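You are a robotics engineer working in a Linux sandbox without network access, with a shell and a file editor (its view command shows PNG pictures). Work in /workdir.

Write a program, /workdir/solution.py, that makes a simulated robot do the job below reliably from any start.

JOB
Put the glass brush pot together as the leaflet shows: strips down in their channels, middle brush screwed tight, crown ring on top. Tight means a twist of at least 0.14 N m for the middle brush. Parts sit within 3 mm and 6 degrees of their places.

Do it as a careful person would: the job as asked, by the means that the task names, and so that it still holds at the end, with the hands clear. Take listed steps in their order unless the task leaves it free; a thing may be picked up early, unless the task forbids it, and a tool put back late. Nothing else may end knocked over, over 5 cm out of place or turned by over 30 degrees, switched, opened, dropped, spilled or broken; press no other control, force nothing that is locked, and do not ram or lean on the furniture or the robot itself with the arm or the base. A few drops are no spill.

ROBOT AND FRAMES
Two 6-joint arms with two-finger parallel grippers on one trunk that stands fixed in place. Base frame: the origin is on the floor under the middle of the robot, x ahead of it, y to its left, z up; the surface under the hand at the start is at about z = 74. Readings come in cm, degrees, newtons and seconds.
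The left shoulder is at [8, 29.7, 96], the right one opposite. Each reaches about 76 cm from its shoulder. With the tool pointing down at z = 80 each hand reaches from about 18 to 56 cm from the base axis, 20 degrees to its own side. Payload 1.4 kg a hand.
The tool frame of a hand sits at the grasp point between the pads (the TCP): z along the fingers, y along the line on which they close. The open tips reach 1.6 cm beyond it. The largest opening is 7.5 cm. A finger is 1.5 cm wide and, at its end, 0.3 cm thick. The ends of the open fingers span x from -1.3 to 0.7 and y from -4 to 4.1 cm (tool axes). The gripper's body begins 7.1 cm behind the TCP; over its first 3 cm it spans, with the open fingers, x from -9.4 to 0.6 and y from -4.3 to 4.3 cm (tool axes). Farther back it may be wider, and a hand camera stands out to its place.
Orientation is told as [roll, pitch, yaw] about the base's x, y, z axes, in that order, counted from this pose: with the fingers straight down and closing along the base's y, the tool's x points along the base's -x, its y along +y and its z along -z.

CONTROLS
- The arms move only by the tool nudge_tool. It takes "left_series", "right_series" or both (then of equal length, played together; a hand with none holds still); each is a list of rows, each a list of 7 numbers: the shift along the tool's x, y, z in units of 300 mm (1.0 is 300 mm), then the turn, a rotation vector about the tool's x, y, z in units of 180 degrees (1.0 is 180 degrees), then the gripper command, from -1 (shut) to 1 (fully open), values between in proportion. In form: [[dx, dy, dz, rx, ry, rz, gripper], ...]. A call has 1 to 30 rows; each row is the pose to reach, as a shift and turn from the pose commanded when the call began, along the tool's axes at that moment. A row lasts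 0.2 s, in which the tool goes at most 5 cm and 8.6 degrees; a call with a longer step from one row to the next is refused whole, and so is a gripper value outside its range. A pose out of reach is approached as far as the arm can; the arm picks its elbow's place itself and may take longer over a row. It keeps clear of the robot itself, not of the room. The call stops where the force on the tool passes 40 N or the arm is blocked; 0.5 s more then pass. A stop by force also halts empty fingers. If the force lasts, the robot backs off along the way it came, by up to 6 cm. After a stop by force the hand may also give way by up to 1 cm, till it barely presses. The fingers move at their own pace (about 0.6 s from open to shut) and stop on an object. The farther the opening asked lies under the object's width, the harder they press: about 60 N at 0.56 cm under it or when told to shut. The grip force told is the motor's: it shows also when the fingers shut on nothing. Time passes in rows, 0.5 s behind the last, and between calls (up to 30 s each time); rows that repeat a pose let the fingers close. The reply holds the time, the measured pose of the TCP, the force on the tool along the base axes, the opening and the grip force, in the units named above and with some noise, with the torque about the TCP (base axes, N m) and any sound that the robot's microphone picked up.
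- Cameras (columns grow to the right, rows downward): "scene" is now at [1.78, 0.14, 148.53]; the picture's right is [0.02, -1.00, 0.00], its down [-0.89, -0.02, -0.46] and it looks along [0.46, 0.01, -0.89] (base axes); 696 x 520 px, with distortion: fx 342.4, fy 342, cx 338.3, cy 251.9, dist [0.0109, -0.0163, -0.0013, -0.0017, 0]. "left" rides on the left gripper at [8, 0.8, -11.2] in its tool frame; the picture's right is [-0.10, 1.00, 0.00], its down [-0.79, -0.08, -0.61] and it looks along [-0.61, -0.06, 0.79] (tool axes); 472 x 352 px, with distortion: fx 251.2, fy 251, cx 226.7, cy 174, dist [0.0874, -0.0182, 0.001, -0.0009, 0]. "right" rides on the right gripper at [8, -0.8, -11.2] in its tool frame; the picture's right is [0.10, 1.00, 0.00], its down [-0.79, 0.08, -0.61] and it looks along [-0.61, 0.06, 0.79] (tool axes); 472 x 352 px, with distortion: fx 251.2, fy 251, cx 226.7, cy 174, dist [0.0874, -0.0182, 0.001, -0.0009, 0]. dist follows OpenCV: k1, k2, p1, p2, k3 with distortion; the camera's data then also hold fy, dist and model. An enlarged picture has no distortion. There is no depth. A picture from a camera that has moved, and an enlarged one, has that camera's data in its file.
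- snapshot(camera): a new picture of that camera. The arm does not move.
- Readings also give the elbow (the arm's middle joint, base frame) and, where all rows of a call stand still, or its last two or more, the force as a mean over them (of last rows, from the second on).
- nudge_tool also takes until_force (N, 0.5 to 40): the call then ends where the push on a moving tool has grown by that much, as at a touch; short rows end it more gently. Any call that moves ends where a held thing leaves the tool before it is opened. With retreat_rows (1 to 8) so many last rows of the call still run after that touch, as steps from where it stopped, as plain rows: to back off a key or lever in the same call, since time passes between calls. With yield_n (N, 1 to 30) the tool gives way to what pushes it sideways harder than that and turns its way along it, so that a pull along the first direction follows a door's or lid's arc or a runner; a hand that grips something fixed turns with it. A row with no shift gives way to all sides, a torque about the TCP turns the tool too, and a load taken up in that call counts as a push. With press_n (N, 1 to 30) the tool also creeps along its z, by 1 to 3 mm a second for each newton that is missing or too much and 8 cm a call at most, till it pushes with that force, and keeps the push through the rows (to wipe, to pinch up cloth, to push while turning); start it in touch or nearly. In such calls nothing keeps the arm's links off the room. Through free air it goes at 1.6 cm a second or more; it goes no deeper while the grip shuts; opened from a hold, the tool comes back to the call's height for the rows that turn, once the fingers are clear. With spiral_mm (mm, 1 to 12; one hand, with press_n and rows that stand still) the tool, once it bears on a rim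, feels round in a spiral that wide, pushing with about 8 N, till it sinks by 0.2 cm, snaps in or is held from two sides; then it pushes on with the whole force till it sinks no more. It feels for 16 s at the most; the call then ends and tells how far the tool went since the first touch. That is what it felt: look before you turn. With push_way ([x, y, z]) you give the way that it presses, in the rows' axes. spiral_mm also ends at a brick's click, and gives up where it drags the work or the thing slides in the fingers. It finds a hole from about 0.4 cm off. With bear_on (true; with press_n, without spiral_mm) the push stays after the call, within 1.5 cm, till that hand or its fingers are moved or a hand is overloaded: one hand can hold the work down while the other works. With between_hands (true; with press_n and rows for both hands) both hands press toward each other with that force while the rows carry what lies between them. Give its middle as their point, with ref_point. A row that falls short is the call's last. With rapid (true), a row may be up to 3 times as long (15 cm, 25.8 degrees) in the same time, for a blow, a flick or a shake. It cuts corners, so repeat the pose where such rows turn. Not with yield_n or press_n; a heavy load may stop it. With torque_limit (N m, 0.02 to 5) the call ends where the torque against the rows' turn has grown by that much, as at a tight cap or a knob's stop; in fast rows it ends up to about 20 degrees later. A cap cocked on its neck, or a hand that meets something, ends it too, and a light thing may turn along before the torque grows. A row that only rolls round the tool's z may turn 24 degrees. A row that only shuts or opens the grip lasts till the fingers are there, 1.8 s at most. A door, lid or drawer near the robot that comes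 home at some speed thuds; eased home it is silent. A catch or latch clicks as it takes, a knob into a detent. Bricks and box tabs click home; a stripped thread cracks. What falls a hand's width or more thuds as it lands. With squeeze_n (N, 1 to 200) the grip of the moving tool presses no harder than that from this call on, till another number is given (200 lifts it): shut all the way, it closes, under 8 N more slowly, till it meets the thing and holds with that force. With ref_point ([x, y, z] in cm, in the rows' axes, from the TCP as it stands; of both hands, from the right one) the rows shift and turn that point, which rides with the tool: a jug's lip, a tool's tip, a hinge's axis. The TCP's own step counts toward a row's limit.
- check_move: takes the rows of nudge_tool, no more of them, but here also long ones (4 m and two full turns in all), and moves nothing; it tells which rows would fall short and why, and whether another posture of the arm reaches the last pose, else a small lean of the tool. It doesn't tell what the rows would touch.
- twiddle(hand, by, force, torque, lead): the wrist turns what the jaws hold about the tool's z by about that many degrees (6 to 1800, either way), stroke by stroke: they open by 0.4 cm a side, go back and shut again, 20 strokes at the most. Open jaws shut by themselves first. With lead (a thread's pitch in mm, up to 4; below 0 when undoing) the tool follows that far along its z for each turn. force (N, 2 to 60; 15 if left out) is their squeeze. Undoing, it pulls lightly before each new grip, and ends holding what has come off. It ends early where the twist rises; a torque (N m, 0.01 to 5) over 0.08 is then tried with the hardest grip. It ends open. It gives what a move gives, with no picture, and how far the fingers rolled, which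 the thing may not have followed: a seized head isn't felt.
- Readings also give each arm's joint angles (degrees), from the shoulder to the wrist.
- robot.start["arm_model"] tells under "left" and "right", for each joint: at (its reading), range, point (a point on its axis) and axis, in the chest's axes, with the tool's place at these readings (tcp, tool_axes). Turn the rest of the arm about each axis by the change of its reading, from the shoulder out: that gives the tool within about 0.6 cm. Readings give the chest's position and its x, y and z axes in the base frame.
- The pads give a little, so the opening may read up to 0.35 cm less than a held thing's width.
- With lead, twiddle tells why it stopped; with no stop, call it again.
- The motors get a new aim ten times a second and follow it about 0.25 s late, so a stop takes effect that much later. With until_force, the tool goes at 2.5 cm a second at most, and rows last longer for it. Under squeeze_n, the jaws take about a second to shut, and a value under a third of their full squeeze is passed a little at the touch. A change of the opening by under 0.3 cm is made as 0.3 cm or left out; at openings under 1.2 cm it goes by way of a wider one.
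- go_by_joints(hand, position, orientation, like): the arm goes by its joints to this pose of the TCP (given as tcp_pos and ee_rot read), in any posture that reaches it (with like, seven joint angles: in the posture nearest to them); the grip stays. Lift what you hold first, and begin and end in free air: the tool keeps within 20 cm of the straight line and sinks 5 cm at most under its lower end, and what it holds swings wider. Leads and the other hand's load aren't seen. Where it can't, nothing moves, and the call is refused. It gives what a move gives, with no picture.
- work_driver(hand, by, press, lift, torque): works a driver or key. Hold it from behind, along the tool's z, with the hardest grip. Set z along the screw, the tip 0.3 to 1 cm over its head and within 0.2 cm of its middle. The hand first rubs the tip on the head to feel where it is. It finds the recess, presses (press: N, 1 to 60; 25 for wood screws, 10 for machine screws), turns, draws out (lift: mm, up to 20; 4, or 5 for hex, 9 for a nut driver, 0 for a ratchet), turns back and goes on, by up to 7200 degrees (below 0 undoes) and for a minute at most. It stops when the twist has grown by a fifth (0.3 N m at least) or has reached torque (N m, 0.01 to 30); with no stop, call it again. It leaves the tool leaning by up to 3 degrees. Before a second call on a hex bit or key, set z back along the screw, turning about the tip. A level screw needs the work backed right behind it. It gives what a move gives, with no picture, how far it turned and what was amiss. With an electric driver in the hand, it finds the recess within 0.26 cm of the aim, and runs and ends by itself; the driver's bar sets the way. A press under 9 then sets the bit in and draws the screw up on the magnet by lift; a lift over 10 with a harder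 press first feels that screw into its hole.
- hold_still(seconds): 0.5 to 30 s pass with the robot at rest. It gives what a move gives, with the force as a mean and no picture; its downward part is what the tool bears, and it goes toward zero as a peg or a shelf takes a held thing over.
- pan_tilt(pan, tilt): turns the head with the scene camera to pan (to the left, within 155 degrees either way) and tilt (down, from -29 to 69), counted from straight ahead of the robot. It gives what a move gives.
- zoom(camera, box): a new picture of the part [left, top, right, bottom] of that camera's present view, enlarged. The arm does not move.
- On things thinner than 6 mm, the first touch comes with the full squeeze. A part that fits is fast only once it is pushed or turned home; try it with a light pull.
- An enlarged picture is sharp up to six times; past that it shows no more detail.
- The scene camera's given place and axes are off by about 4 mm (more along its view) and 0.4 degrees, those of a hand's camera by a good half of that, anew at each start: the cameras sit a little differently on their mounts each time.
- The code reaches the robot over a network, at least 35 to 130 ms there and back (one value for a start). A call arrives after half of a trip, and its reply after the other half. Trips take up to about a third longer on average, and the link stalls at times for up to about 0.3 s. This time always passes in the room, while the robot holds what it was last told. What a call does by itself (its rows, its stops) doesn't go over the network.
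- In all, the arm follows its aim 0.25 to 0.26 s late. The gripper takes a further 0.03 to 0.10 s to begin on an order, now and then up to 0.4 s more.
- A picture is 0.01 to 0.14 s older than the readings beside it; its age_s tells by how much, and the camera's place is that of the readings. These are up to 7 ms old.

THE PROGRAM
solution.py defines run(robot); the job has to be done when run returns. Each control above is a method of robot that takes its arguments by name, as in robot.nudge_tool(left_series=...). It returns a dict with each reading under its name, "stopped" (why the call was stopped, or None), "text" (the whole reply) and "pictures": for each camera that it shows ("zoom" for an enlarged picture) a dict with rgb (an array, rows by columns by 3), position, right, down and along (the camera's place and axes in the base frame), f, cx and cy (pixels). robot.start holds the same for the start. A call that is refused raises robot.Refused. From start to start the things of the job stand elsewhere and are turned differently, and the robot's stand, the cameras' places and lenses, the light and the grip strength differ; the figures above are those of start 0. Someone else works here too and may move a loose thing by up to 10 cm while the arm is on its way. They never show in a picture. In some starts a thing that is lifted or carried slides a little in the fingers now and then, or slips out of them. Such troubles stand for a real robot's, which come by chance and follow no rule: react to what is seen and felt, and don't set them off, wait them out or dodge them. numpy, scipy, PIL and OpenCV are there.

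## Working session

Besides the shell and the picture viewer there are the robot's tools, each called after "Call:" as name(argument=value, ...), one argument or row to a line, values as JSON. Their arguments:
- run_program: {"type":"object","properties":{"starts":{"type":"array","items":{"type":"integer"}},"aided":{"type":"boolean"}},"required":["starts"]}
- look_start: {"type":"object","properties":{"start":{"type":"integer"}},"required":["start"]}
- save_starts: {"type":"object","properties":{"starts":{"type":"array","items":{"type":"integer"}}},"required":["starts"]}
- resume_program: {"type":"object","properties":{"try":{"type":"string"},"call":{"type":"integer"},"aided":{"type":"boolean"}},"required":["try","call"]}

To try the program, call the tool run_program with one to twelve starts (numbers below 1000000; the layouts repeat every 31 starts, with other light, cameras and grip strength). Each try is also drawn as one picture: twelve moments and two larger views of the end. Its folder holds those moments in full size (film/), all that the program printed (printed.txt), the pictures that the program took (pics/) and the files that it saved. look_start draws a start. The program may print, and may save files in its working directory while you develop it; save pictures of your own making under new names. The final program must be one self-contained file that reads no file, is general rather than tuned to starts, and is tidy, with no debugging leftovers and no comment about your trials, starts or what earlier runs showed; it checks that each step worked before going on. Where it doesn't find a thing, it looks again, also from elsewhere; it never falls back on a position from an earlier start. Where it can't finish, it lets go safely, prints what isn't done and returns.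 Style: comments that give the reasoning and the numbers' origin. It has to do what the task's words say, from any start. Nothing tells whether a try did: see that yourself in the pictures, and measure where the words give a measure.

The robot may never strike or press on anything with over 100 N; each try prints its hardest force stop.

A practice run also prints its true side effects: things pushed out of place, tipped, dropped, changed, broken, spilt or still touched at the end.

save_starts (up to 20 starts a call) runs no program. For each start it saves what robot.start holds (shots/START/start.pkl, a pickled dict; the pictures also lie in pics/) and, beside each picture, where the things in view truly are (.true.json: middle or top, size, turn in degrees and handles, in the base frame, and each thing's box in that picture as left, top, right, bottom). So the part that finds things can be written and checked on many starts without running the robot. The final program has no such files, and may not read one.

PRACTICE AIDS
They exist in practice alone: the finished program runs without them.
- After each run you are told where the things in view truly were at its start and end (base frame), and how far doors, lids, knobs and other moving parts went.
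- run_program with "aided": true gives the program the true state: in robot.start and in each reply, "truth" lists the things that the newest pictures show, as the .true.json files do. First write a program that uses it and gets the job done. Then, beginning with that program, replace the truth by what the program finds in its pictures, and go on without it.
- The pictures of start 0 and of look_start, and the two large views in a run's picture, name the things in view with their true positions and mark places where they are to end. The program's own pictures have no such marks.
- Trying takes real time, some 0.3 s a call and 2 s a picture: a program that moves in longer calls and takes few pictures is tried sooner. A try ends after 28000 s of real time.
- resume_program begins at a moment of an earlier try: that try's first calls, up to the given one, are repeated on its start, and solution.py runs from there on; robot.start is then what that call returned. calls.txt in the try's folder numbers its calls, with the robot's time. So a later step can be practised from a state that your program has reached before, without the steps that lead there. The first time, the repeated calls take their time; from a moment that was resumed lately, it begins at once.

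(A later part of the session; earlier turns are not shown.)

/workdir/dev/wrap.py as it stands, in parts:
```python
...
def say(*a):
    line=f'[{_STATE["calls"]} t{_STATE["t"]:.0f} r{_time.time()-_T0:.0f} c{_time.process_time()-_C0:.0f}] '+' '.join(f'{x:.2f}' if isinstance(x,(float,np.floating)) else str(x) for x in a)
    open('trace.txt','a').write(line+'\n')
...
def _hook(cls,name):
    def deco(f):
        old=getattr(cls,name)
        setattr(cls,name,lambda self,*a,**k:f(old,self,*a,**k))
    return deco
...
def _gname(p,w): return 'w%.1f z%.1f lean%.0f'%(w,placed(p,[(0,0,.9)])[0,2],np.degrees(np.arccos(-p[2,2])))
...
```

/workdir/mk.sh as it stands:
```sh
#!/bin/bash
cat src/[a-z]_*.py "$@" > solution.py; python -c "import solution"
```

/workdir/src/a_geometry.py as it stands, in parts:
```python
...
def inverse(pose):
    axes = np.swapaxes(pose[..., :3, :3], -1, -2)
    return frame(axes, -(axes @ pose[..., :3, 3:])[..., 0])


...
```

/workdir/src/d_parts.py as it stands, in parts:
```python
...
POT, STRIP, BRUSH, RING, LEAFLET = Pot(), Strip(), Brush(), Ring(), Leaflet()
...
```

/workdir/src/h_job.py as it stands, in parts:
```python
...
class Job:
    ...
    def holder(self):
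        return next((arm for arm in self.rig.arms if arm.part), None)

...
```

View /workdir/view/a.png

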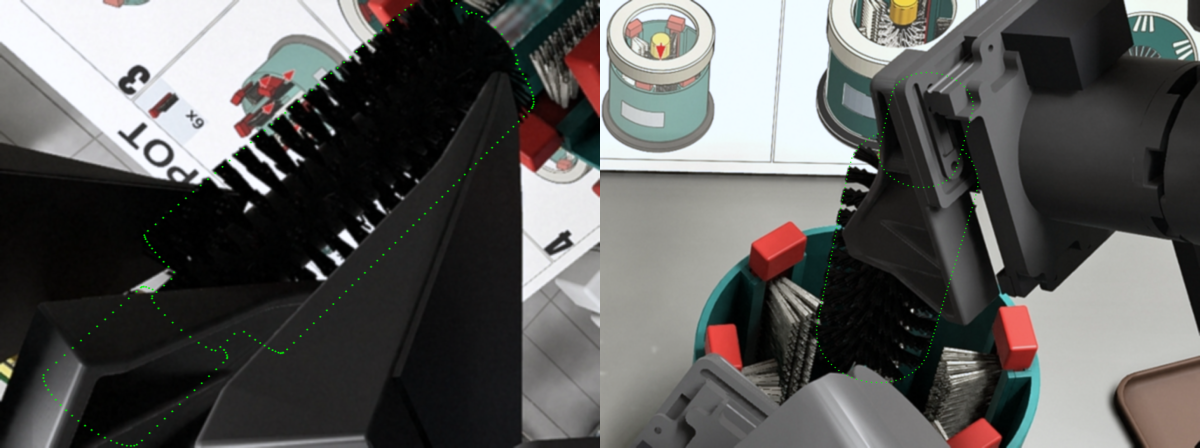

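```bash
cd /workdir && cat > dev/variants.py <<'E'

_V=np.random.default_rng().random(3)
_once=[]
@_hook(Job,'get_ready')
def _(old,self,wanted):
    r=old(self,wanted);p=self.holder.part
    if p not in _once and _V[[STRIP,BRUSH,RING].index(p)]<(0.7,0.5,0.3)[[STRIP,BRUSH,RING].index(p)] and (p is not STRIP or len(self.free)<=4):
        _once.append(p);say('VARIANT laid down',p.name,_gname(inverse(self.holder.grasp),self.holder.gap));return None
    return r
@_hook(Planner,'resting_places')
def _(old,self,arm,tilt):
    r=old(self,arm,tilt);say('  resting places',tilt,len(r[0]));return r
E
./mk.sh dev/wrap.py dev/variants.py; time ./py dev/fake.py 021_start49 021_start44| tail
```

```text
[332 t447 c48] RESULT 021_start49 8
[659 t443 c151] RESULT 021_start44 8
real	2m31.721s
user	2m0.584s
sys	0m33.704s
```

Call:
run_program(
  starts=[80,75,63,62,64,68,69,72,76,77,78,81],
  aided=true,
)

```text
start 80: the program ran to its end; ended at 1591 s after 1045 calls; force stops 0; side effects: none; picture: runs/022_start80/film.png
truly, at the start (base frame, cm): brush pot middle [57.1, -10.9, 82.1], turned -164.0 degrees; brush strip middle [67.4, 26.9, 75.5], turned -5.0 degrees; brush strip middle [44.2, 25.0, 75.5], turned -14.0 degrees; brush strip middle [37.4, 21.8, 75.1], turned 173.0 degrees; brush strip middle [43.1, 8.2, 75.6], turned -87.0 degrees; brush strip middle [55.6, 19.1, 75.5], turned 169.0 degrees; brush strip middle [65.9, 3.5, 75.1], turned -26.0 degrees; crown ring middle [52.4, -51.7, 75.9], turned -90.0 degrees; middle brush middle [48.1, -34.4, 76.5], turned 94.0 degrees; ring tray middle [53.9, -48.3, 76.7], turned -86.0 degrees; strip tray middle [55.5, 23.4, 76.2], turned -90.0 degrees
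truly, at the end (base frame, cm): brush pot middle [57.1, -10.9, 82.1], turned -164.0 degrees; brush strip middle [51.7, -9.6, 82.3], turned 76.0 degrees; brush strip middle [55.6, -5.6, 82.3], turned 16.0 degrees; brush strip middle [61.1, -7.0, 82.3], turned -44.0 degrees; brush strip middle [53.2, -14.9, 82.3], turned 136.0 degrees; brush strip middle [58.6, -16.3, 82.3], turned -164.0 degrees; brush strip middle [62.6, -12.4, 82.3], turned -105.0 degrees; crown ring middle [52.4, -51.7, 75.9], turned -90.0 degrees; ring tray middle [53.9, -48.3, 76.7], turned -86.0 degrees
Setback: the strip has slid in the fingers.
Setback: the right camera finds no place to look from.
Setback: the right camera finds no place to look from.
Setback: the middle brush isn't where it was.
Setback: the right camera finds no place to look from.
No middle brush is to be found within reach.
Not done: middle brush on its post; middle brush tight; crown ring on top.

start 75: the program ran to its end; ended at 976 s after 643 calls; force stops 0; side effects: none; picture: runs/022_start75/film.png
truly, at the start (base frame, cm): brush pot middle [45.6, -14.4, 82.1], turned 6.0 degrees; brush strip middle [57.1, 15.7, 75.1], turned 13.0 degrees; brush strip middle [22.3, 11.3, 76.4], turned -128.0 degrees; brush strip middle [54.4, 11.9, 75.5], turned -173.0 degrees; brush strip middle [43.9, 3.3, 75.9], turned -82.0 degrees; brush strip middle [22.4, 23.1, 75.1], turned 174.0 degrees; brush strip middle [38.7, 19.4, 75.5], turned -26.0 degrees; crown ring middle [42.9, -55.7, 75.9], turned -79.0 degrees; middle brush middle [38.9, -33.9, 76.5], turned 99.0 degrees; strip tray middle [38.5, 14.0, 76.2], turned -90.0 degrees; brush pot leaflet middle [67.3, -18.6, 87.3], turned -91.0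 degrees; ring tray middle [37.6, -53.4, 76.7], turned -89.0 degrees; blue staff t-shirt middle [69.1, 18.0, 78.3], its own corners (two of the hem, then the upper outer ends) [[59.6, 16.9, 74.2], [69.7, 19.5, 74.2], [61.0, 4.6, 75.1], [61.7, 24.0, 74.1]], the middle of its top edge [79.8, 14.8, 74.5], 12% lying open
truly, at the end (base frame, cm): brush pot middle [45.6, -14.4, 82.1], turned 6.0 degrees; brush strip middle [46.3, -20.0, 82.3], turned -174.0 degrees; brush strip middle [50.8, -16.6, 82.3], turned -114.0 degrees; brush strip middle [41.2, -17.8, 82.3], turned 126.0 degrees; brush strip middle [45.1, -8.9, 82.3], turned 6.0 degrees; brush strip middle [50.2, -11.1, 82.3], turned -54.0 degrees; brush strip middle [40.5, -12.1, 82.3], turned 66.0 degrees; crown ring middle [45.6, -14.4, 87.7], turned -29.0 degrees; middle brush middle [45.6, -14.4, 83.5], turned 157.0 degrees; ring tray middle [37.6, -53.4, 76.7], turned -89.0 degrees
Setback: no free way for the right arm.
Setback: the fingers closed to 0.0 cm on something 1.3 cm wide.
Setback: the fingers closed to 0.0 cm on something 1.3 cm wide.
Setback: the crown ring isn't where the hand should hold it.
The brush pot is put together.

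start 63: the program ran to its end; ended at 875 s after 565 calls; force stops 0; side effects: none; picture: runs/022_start63/film.png
truly, at the start (base frame, cm): brush pot middle [52.2, -15.3, 82.1], turned -172.0 degrees; brush strip middle [53.1, 14.0, 75.5], turned 161.0 degrees; brush strip middle [44.5, 22.0, 77.0], turned 82.0 degrees; brush strip middle [58.9, -2.0, 75.8], turned -130.0 degrees; brush strip middle [33.1, 16.0, 75.1], turned 169.0 degrees; brush strip middle [58.6, 26.9, 75.7], turned 80.0 degrees; brush strip middle [46.6, 0.4, 75.7], turned -88.0 degrees; crown ring middle [53.6, -44.6, 75.9], turned -89.0 degrees; middle brush middle [31.7, -37.8, 76.6], turned 150.0 degrees; strip tray middle [53.7, 13.3, 76.2], turned -88.0 degrees; ring tray middle [49.6, -43.1, 76.7], turned -89.0 degrees
truly, at the end (base frame, cm): brush pot middle [52.2, -14.7, 82.1], turned -176.0 degrees; brush strip middle [47.1, -12.3, 82.3], turned 64.0 degrees; brush strip middle [51.7, -9.1, 82.3], turned 4.0 degrees; brush strip middle [52.6, -20.3, 82.3], turned -176.0 degrees; brush strip middle [56.8, -11.6, 82.3], turned -56.0 degrees; brush strip middle [57.2, -17.2, 82.3], turned -116.0 degrees; brush strip middle [47.5, -18.0, 82.3], turned 124.0 degrees; crown ring middle [52.2, -14.8, 87.7], turned -35.0 degrees; middle brush middle [52.2, -14.7, 83.5], turned 154.0 degrees; ring tray middle [49.6, -43.1, 76.7], turned -89.0 degrees
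Setback: the strip has slid in the fingers.
Setback: no free way for the right arm.
The brush pot is put together.

start 62: the program ran to its end; ended at 784 s after 525 calls; force stops 0; side effects: none; picture: runs/022_start62/film.png
truly, at the start (base frame, cm): brush pot middle [41.4, 1.9, 82.1], turned 83.0 degrees; brush strip middle [34.2, 29.6, 75.5], turned -11.0 degrees; brush strip middle [51.4, 45.3, 75.1], turned -67.0 degrees; brush strip middle [24.8, 14.1, 75.7], turned -112.0 degrees; brush strip middle [29.8, 33.4, 75.9], turned -172.0 degrees; brush strip middle [60.5, 27.2, 75.6], turned 179.0 degrees; brush strip middle [37.0, 45.0, 75.1], turned 109.0 degrees; crown ring middle [49.0, -35.4, 75.9], turned -70.0 degrees; middle brush middle [25.4, -21.5, 76.5], turned -11.0 degrees; strip tray middle [42.6, 26.8, 76.2], turned -84.0 degrees
truly, at the end (base frame, cm): brush pot middle [41.4, 1.9, 82.1], turned 83.0 degrees; brush strip middle [38.0, -2.5, 82.3], turned 143.0 degrees; brush strip middle [43.5, -3.3, 82.3], turned -157.0 degrees; brush strip middle [39.3, 7.1, 82.3], turned 23.0 degrees; brush strip middle [35.9, 2.6, 82.3], turned 83.0 degrees; brush strip middle [47.0, 1.2, 82.3], turned -97.0 degrees; brush strip middle [44.8, 6.4, 82.3], turned -37.0 degrees; crown ring middle [41.4, 1.9, 87.7], turned 117.0 degrees; middle brush middle [41.4, 1.9, 83.5], turned -87.0 degrees; ring tray middle [47.9, -36.7, 76.7], turned -92.0 degrees; strip tray middle [42.6, 26.8, 76.2], turned -84.0 degrees
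The brush pot is put together.

start 64: the program ran to its end; ended at 1058 s after 669 calls; force stops 0; side effects: none; picture: runs/022_start64/film.png
truly, at the start (base frame, cm): brush pot middle [52.2, -20.4, 82.1], turned -88.0 degrees; brush strip middle [69.7, 9.6, 75.8], turned 83.0 degrees; brush strip middle [55.9, 27.4, 75.1], turned 82.0 degrees; brush strip middle [45.2, -0.5, 75.1], turned 69.0 degrees; brush strip middle [37.5, 14.1, 75.5], turned -14.0 degrees; brush strip middle [60.6, -6.0, 75.7], turned -14.0 degrees; brush strip middle [55.3, 16.8, 76.1], turned -113.0 degrees; crown ring middle [49.4, -49.7, 75.9], turned -99.0 degrees; middle brush middle [36.6, -37.8, 82.1], turned -80.0 degrees; strip tray middle [48.5, 14.0, 76.2], turned -102.0 degrees; ring tray middle [45.7, -47.6, 76.7], turned -99.0 degrees
truly, at the end (base frame, cm): brush pot middle [52.2, -20.4, 82.1], turned -88.0 degrees; brush strip middle [49.5, -25.3, 82.3], turned 152.0 degrees; brush strip middle [46.6, -20.6, 82.3], turned 92.0 degrees; brush strip middle [55.1, -25.1, 82.3], turned -148.0 degrees; brush strip middle [54.8, -15.5, 82.3], turned -28.0 degrees; brush strip middle [57.8, -20.2, 82.3], turned -87.0 degrees; brush strip middle [49.2, -15.6, 82.3], turned 32.0 degrees; crown ring middle [52.1, -20.4, 87.7], turned -52.0 degrees; middle brush middle [52.2, -20.4, 83.5], turned 22.0 degrees; ring tray middle [45.7, -47.6, 76.7], turned -99.0 degrees
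Setback: no free way for the right arm.
The brush pot is put together.

start 68: the program ran to its end; ended at 1022 s after 661 calls; force stops 0; side effects: none; picture: runs/022_start68/film.png
truly, at the start (base frame, cm): brush pot middle [43.2, -0.9, 82.1], turned -155.0 degrees; brush strip middle [49.0, 43.4, 75.6], turned -80.0 degrees; brush strip middle [35.8, 43.3, 75.9], turned -124.0 degrees; brush strip middle [32.9, 6.1, 75.5], turned 111.0 degrees; brush strip middle [64.6, 41.8, 75.1], turned 2.0 degrees; brush strip middle [47.5, 35.2, 76.1], turned -2.0 degrees; brush strip middle [50.9, 17.7, 75.8], turned -97.0 degrees; crown ring middle [53.6, -28.9, 75.9], turned -12.0 degrees; middle brush middle [32.0, -22.7, 76.5], turned -20.0 degrees; ring tray middle [52.2, -29.0, 76.7], turned -78.0 degrees; strip tray middle [48.5, 29.0, 76.2], turned -90.0 degrees
truly, at the end (base frame, cm): brush pot middle [43.2, -0.9, 82.1], turned -155.0 degrees; brush strip middle [40.8, 4.1, 82.3], turned 25.0 degrees; brush strip middle [46.4, 3.7, 82.3], turned -35.0 degrees; brush strip middle [40.0, -5.5, 82.3], turned 145.0 degrees; brush strip middle [45.6, -6.0, 82.3], turned -155.0 degrees; brush strip middle [37.6, -0.4, 82.3], turned 85.0 degrees; brush strip middle [48.8, -1.3, 82.3], turned -95.0 degrees; crown ring middle [43.3, -1.0, 87.7], turned 122.0 degrees; middle brush middle [43.2, -0.9, 83.5], turned 89.0 degrees
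Setback: the strip has slid in the fingers.
The brush pot is put together.

start 69: the program ran to its end; ended at 968 s after 605 calls; force stops 0; side effects: none; picture: runs/022_start69/film.png
truly, at the start (base frame, cm): brush pot middle [54.6, -1.1, 82.1], turned -118.0 degrees; brush strip middle [47.5, 29.4, 75.5], turned 161.0 degrees; brush strip middle [34.9, 30.6, 75.5], turned 170.0 degrees; brush strip middle [62.9, 41.6, 76.4], turned -115.0 degrees; brush strip middle [39.6, 28.2, 77.0], turned 162.0 degrees; brush strip middle [39.1, 54.2, 75.7], turned 179.0 degrees; brush strip middle [44.3, 43.8, 76.0], turned 150.0 degrees; crown ring middle [51.3, -32.6, 75.9], turned -99.0 degrees; middle brush middle [32.7, -18.1, 76.5], turned 164.0 degrees; strip tray middle [46.1, 34.5, 76.2], turned -90.0 degrees; ring tray middle [47.6, -30.5, 76.7], turned -99.0 degrees
truly, at the end (base frame, cm): brush pot middle [54.6, -1.1, 82.1], turned -118.0 degrees; brush strip middle [59.3, 2.0, 82.3], turned -58.0 degrees; brush strip middle [54.4, 4.5, 82.3], turned 2.0 degrees; brush strip middle [54.8, -6.7, 82.3], turned -178.0 degrees; brush strip middle [59.5, -3.6, 82.3], turned -118.0 degrees; brush strip middle [49.9, -4.1, 82.3], turned 122.0 degrees; brush strip middle [49.6, 1.6, 82.3], turned 62.0 degrees; crown ring middle [54.5, -1.0, 87.7], turned -135.0 degrees; middle brush middle [54.6, -1.1, 83.5], turned -140.0 degrees; strip tray middle [46.1, 34.5, 76.2], turned -90.0 degrees; ring tray middle [47.6, -30.5, 76.7], turned -99.0 degrees
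Setback: the strip slipped out of the left hand.
The brush pot is put together.

start 72: the program ran to its end; ended at 869 s after 582 calls; force stops 0; side effects: none; picture: runs/022_start72/film.png
truly, at the start (base frame, cm): brush pot middle [45.7, -13.4, 82.1], turned -7.0 degrees; brush strip middle [57.6, 21.8, 75.1], turned -4.0 degrees; brush strip middle [50.2, 3.9, 75.1], turned 82.0 degrees; brush strip middle [41.9, 21.3, 75.5], turned 152.0 degrees; brush strip middle [38.7, 38.3, 75.7], turned 113.0 degrees; brush strip middle [39.2, 4.8, 75.7], turned 29.0 degrees; brush strip middle [30.7, 21.0, 75.5], turned -14.0 degrees; crown ring middle [46.4, -45.2, 75.9], turned 101.0 degrees; middle brush middle [25.8, -33.5, 76.5], turned 179.0 degrees; strip tray middle [41.5, 23.2, 76.2], turned -96.0 degrees
truly, at the end (base frame, cm): brush pot middle [45.7, -13.4, 82.1], turned -7.0 degrees; brush strip middle [40.5, -15.6, 82.3], turned 113.0 degrees; brush strip middle [50.2, -16.7, 82.3], turned -127.0 degrees; brush strip middle [50.8, -11.1, 82.3], turned -67.0 degrees; brush strip middle [45.1, -18.9, 82.3], turned 173.0 degrees; brush strip middle [41.2, -10.0, 82.3], turned 53.0 degrees; brush strip middle [46.4, -7.8, 82.3], turned -7.0 degrees; crown ring middle [45.6, -13.4, 87.7], turned -179.0 degrees; middle brush middle [45.7, -13.4, 83.5], turned 170.0 degrees; ring tray middle [46.2, -43.2, 76.7], turned -90.0 degrees; strip tray middle [41.4, 23.2, 76.2], turned -95.0 degrees
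The brush pot is put together.

start 76: the program ran to its end; ended at 904 s after 588 calls; force stops 0; side effects: none; picture: runs/022_start76/film.png
truly, at the start (base frame, cm): brush pot middle [50.4, -8.3, 82.1], turned -122.0 degrees; brush strip middle [40.5, 28.7, 75.5], turned 20.0 degrees; brush strip middle [45.2, 21.8, 77.3], turned 162.0 degrees; brush strip middle [63.2, 20.6, 76.3], turned -68.0 degrees; brush strip middle [48.0, 20.6, 75.5], turned 167.0 degrees; brush strip middle [52.9, 22.4, 76.1], turned 9.0 degrees; brush strip middle [55.4, 28.3, 76.1], turned 44.0 degrees; crown ring middle [54.2, -42.0, 75.9], turned -101.0 degrees; middle brush middle [42.3, -32.1, 82.1], turned -101.0 degrees; ring tray middle [50.6, -39.8, 76.7], turned -101.0 degrees; strip tray middle [52.8, 27.9, 76.2], turned -72.0 degrees
truly, at the end (base frame, cm): brush pot middle [50.4, -8.3, 82.1], turned -122.0 degrees; brush strip middle [55.4, -5.7, 82.3], turned -62.0 degrees; brush strip middle [50.2, -13.9, 82.3], turned 178.0 degrees; brush strip middle [55.1, -11.3, 82.3], turned -122.0 degrees; brush strip middle [50.6, -2.7, 82.3], turned -2.0 degrees; crown ring middle [50.5, -8.2, 87.7], turned -9.0 degrees; middle brush middle [50.4, -8.3, 83.5], turned -10.0 degrees; ring tray middle [50.6, -39.8, 76.7], turned -101.0 degrees
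Setback: the crown ring isn't where it was.
Setback: the crown ring slipped out of the right hand.
The brush pot is put together.

start 77: the program ran to its end; ended at 984 s after 636 calls; force stops 0; side effects: none; picture: runs/022_start77/film.png
truly, at the start (base frame, cm): brush pot middle [41.5, -11.6, 82.1], turned 86.0 degrees; brush strip middle [62.6, 42.9, 75.1], turned 127.0 degrees; brush strip middle [40.9, 3.2, 75.7], turned -29.0 degrees; brush strip middle [47.7, 43.6, 75.1], turned -141.0 degrees; brush strip middle [32.5, 28.7, 75.6], turned -10.0 degrees; brush strip middle [39.7, 14.5, 76.1], turned -77.0 degrees; brush strip middle [46.3, 36.6, 75.9], turned -116.0 degrees; crown ring middle [48.9, -42.0, 75.9], turned -95.0 degrees; middle brush middle [25.7, -26.2, 76.5], turned -23.0 degrees; strip tray middle [47.3, 26.2, 76.2], turned -98.0 degrees
truly, at the end (base frame, cm): brush pot middle [41.5, -11.6, 82.1], turned 86.0 degrees; brush strip middle [43.9, -16.7, 82.3], turned -155.0 degrees; brush strip middle [35.9, -11.2, 82.3], turned 86.0 degrees; brush strip middle [47.0, -12.1, 82.3], turned -94.0 degrees; brush strip middle [44.6, -7.0, 82.3], turned -34.0 degrees; brush strip middle [39.1, -6.6, 82.3], turned 26.0 degrees; brush strip middle [38.2, -16.2, 82.3], turned 146.0 degrees; crown ring middle [41.5, -11.7, 87.7], turned -163.0 degrees; middle brush middle [41.5, -11.6, 83.5], turned 159.0 degrees; ring tray middle [44.7, -40.0, 76.7], turned -95.0 degrees
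Setback: the strip isn't where it was.
The brush pot is put together.

start 78: the program ran to its end; ended at 881 s after 584 calls; force stops 0; side effects: none; picture: runs/022_start78/film.png
truly, at the start (base frame, cm): brush pot middle [57.8, -6.0, 82.1], turned 119.0 degrees; brush strip middle [54.6, 26.5, 75.5], turned 11.0 degrees; brush strip middle [70.9, 34.2, 75.1], turned 13.0 degrees; brush strip middle [55.9, 10.4, 75.1], turned 10.0 degrees; brush strip middle [37.5, 29.4, 75.1], turned 178.0 degrees; brush strip middle [64.0, 32.6, 76.1], turned 7.0 degrees; brush strip middle [43.3, 15.6, 75.6], turned 93.0 degrees; crown ring middle [55.1, -37.4, 75.9], turned -105.0 degrees; middle brush middle [44.0, -26.7, 82.1], turned -105.0 degrees; strip tray middle [53.5, 29.0, 76.2], turned -90.0 degrees; ring tray middle [51.6, -34.9, 76.7], turned -105.0 degrees
truly, at the end (base frame, cm): brush pot middle [57.9, -6.0, 82.1], turned 119.0 degrees; brush strip middle [62.8, -3.3, 82.3], turned -61.0 degrees; brush strip middle [62.7, -8.8, 82.3], turned -121.0 degrees; brush strip middle [57.9, -11.6, 82.3], turned 179.0 degrees; brush strip middle [57.9, -0.4, 82.3], turned -1.0 degrees; brush strip middle [53.1, -3.1, 82.3], turned 59.0 degrees; brush strip middle [53.0, -8.8, 82.3], turned 119.0 degrees; crown ring middle [57.9, -6.0, 87.7], turned -24.0 degrees; middle brush middle [57.9, -6.0, 83.5], turned -70.0 degrees; ring tray middle [51.6, -34.9, 76.7], turned -105.0 degrees
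The brush pot is put together.

start 81: the program ran to its end; ended at 810 s after 545 calls; force stops 0; side effects: none; picture: runs/022_start81/film.png
truly, at the start (base frame, cm): brush pot middle [41.6, -5.6, 82.1], turned -179.0 degrees; brush strip middle [41.6, 18.0, 75.8], turned -91.0 degrees; brush strip middle [45.4, 43.2, 75.8], turned -59.0 degrees; brush strip middle [53.3, 26.4, 76.1], turned -174.0 degrees; brush strip middle [42.5, 29.3, 75.5], turned 8.0 degrees; brush strip middle [34.5, 37.2, 76.1], turned 120.0 degrees; brush strip middle [26.2, 13.5, 75.1], turned 22.0 degrees; crown ring middle [47.5, -35.5, 75.9], turned -90.0 degrees; middle brush middle [26.8, -20.7, 76.5], turned -64.0 degrees; strip tray middle [43.5, 29.0, 76.2], turned -90.0 degrees; ring tray middle [43.5, -34.0, 76.7], turned -90.0 degrees
truly, at the end (base frame, cm): brush pot middle [41.6, -5.6, 82.1], turned -179.0 degrees; brush strip middle [46.6, -8.3, 82.3], turned -119.0 degrees; brush strip middle [41.8, -11.2, 82.3], turned -179.0 degrees; brush strip middle [36.7, -2.9, 82.3], turned 61.0 degrees; brush strip middle [46.4, -2.7, 82.3], turned -59.0 degrees; brush strip middle [36.8, -8.6, 82.3], turned 121.0 degrees; brush strip middle [41.5, 0.0, 82.3], turned 1.0 degrees; crown ring middle [41.5, -5.7, 87.7], turned -41.0 degrees; middle brush middle [41.6, -5.6, 83.5], turned 128.0 degrees; ring tray middle [43.5, -34.0, 76.7], turned -90.0 degrees; strip tray middle [43.5, 29.0, 76.2], turned -90.0 degrees
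The brush pot is put together.
```

```bash
cd /workdir && ls runs | tail -15 && cat runs/022_start80/trace.txt | tail -120
```

```text
021_start48
021_start49
021_start51
022_start62
022_start63
022_start64
022_start68
022_start69
022_start72
022_start75
022_start76
022_start77
022_start78
022_start80
022_start81
[436 t619 r1357 c132]   released at 1.50
[440 t626 r1367 c132]   pot now [-0.01  0.01 -0.  ] [-0. -0.  0.] share 0.68 tried 259.00
[441 t626 r1372 c134] SEATS strip [] 1.00/31/-0.05 1.00/33/-0.08 0.83/29/0.00 1.00/32/-0.02 1.00/31/-0.10 0.94/31/-0.11
[443 t630 r1377 c134]   pot now [-0.01  0.02 -0.  ] [-0.   0.   0.1] share 0.68 tried 256.00
[444 t630 r1379 c135] SEATS middle brush [0] 0.06/6/0.96
[447 t633 r1387 c138] TAKE  right BRUSH [ 48.44 -34.55  76.54] w3.0 z13.9 lean105 open 5.40 q [  5.  54. -13. -57. -24.   8.]
[449 t639 r1394 c138]   recog BRUSH [-0.66  0.22 -0.21] [1.4 2.3 0.9] share 0.88 [102.] like 26.07 sd [0.19 0.1  0.12]
[450 t640 r1396 c138]   reach right 1 calls, off [-0.08  0.1  -0.  ] 0.53 F [-9.3 -1.8  1.7] misses []
[451 t642 r1399 c138]   reach right 1 calls, off [ 0.03 -0.03  0.11] 0.28 F [-9.2 -0.4  1.3] misses []
[452 t643 r1401 c138]   gap 3.02
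[453 t645 r1405 c138] LAY DOWN
[453 t645 r1405 c138]   resting places 0 292
[460 t688 r1525 c173]   pot now [-0.01  0.02 -0.  ] [-0.  -0.   0.1] share 0.70 tried 256.00
[461 t688 r1528 c174] SEATS middle brush [0] 0.06/6/0.95
[468 t696 r1547 c176] located BRUSH None
[470 t698 r1554 c177] located BRUSH None
[475 t706 r1571 c179] located BRUSH None
[477 t709 r1578 c181] located BRUSH None
[486 t723 r1610 c182] PRINT Setback: the right camera finds no place to look from.
[488 t726 r1617 c182]   pot now [-0.01  0.01 -0.  ] [-0.  0.  0.] share 0.68 tried 256.00
[489 t726 r1619 c182] SEATS middle brush [0] 0.06/6/0.95
[495 t733 r1637 c184] located BRUSH None
[497 t736 r1644 c185] located BRUSH None
[502 t744 r1666 c188] located BRUSH None
[504 t747 r1674 c189] located BRUSH None
[520 t775 r1730 c191] PRINT Setback: the right camera finds no place to look from.
[522 t778 r1738 c191]   pot now [-0.01  0.01  0.  ] [-0.  -0.   0.1] share 0.67 tried 256.00
[523 t778 r1741 c191] SEATS middle brush [0] 0.06/6/0.95
[529 t784 r1757 c193] located BRUSH None
[531 t787 r1764 c194] located BRUSH None
[536 t795 r1783 c195] located BRUSH None
[538 t799 r1794 c197] located BRUSH None
[564 t842 r1880 c201] located BRUSH None
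[566 t846 r1888 c202] located BRUSH None
[573 t857 r1912 c204] located BRUSH None
[575 t860 r1919 c206] located BRUSH None
[581 t868 r1936 c207] located BRUSH None
[583 t870 r1943 c209] located BRUSH None
[588 t878 r1960 c210] located BRUSH None
[590 t881 r1967 c211] located BRUSH None
[615 t922 r2041 c215] located BRUSH None
[618 t928 r2052 c217] located BRUSH None
[623 t934 r2063 c218] located BRUSH [56.4  52.37 77.01] z [ 1.   -0.02 -0.03] x [-0.03 -0.03 -1.  ] share 0.21 like 29.16
[627 t941 r2077 c219] located BRUSH None
[627 t941 r2077 c220] TAKE  left BRUSH [56.33 52.26 77.13] w3.0 z13.9 lean120 open 5.40 q [ 13.  66. -26. -77.  24. -32.]
[629 t945 r2085 c220]   recog BRUSH [ 0.53 -0.85 -0.09] [-1.1 -0.   0.2] share 0.12 [13.] like -37.37 sd [0.32 0.31 0.27]
[629 t945 r2085 c220] PRINT Setback: the middle brush isn't where it was.
[631 t948 r2089 c220]   pot now [-0.01  0.01  0.  ] [-0.  -0.   0.1] share 0.69 tried 255.00
[632 t948 r2091 c221] SEATS middle brush [0] 0.06/6/0.96
[638 t954 r2106 c223] located BRUSH None
[640 t958 r2113 c224] located BRUSH None
[645 t965 r2128 c225] located BRUSH None
[647 t968 r2135 c227] located BRUSH None
[660 t989 r2173 c229] located BRUSH None
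[662 t993 r2179 c230] located BRUSH None
[675 t1011 r2212 c232] located BRUSH None
[679 t1017 r2225 c233] located BRUSH None
[688 t1029 r2249 c235] located BRUSH None
[690 t1032 r2256 c236] located BRUSH None
[695 t1039 r2271 c237] located BRUSH None
[698 t1044 r2281 c239] located BRUSH None
[714 t1071 r2338 c241] located BRUSH None
[716 t1076 r2348 c243] located BRUSH None
[730 t1099 r2399 c245] located BRUSH None
[732 t1102 r2406 c246] located BRUSH None
[738 t1112 r2429 c248] located BRUSH None
[740 t1115 r2436 c249] located BRUSH None
[747 t1123 r2454 c251] located BRUSH None
[749 t1127 r2461 c252] located BRUSH None
[754 t1136 r2478 c255] located BRUSH None
[756 t1138 r2485 c256] located BRUSH None
[776 t1171 r2541 c259] located BRUSH None
[776 t1171 r2541 c259] PRINT Setback: the right camera finds no place to look from.
[780 t1179 r2556 c259]   pot now [-0.01  0.01 -0.  ] [-0. -0.  0.] share 0.69 tried 256.00
[781 t1179 r2558 c260] SEATS middle brush [0] 0.06/6/0.96
[787 t1185 r2571 c261] located BRUSH None
[789 t1188 r2577 c262] located BRUSH None
[794 t1196 r2593 c264] located BRUSH None
[797 t1201 r2601 c266] located BRUSH None
[821 t1240 r2667 c268] located BRUSH None
[823 t1243 r2674 c270] located BRUSH None
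[828 t1251 r2691 c271] located BRUSH None
[830 t1254 r2698 c272] located BRUSH None
[836 t1261 r2715 c274] located BRUSH None
[839 t1266 r2725 c276] located BRUSH None
[844 t1273 r2740 c277] located BRUSH None
[846 t1276 r2747 c279] located BRUSH None
[873 t1322 r2821 c282] located BRUSH None
[875 t1325 r2828 c284] located BRUSH None
[881 t1333 r2843 c286] located BRUSH None
[883 t1338 r2854 c287] located BRUSH None
[890 t1346 r2872 c289] located BRUSH None
[892 t1350 r2880 c290] located BRUSH None
[897 t1358 r2894 c292] located BRUSH None
[900 t1363 r2904 c294] located BRUSH None
[927 t1414 r2985 c299] located BRUSH None
[929 t1416 r2990 c301] located BRUSH None
[935 t1424 r3005 c302] located BRUSH None
[937 t1427 r3011 c303] located BRUSH None
[944 t1435 r3028 c305] located BRUSH None
[946 t1438 r3034 c306] located BRUSH None
[951 t1446 r3050 c308] located BRUSH None
[953 t1449 r3057 c310] located BRUSH None
[975 t1483 r3118 c313] located BRUSH None
[977 t1487 r3126 c315] located BRUSH None
[984 t1497 r3144 c316] located BRUSH None
[986 t1500 r3150 c317] located BRUSH None
[993 t1507 r3168 c319] located BRUSH None
[995 t1510 r3176 c321] located BRUSH None
[1000 t1519 r3195 c322] located BRUSH None
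[1002 t1522 r3203 c324] located BRUSH None
[1016 t1543 r3246 c326] located BRUSH None
[1019 t1549 r3257 c328] located BRUSH None
[1032 t1568 r3295 c330] located BRUSH None
[1035 t1573 r3305 c331] located BRUSH None
[1041 t1583 r3323 c333] located BRUSH None
[1044 t1588 r3332 c334] located BRUSH None
[1044 t1588 r3332 c334] PRINT No middle brush is to be found within reach.
[1045 t1591 r3336 c335] PRINT Not done: middle brush on its post; middle brush tight; crown ring on top.
[1045 t1591 r3336 c335] done
```

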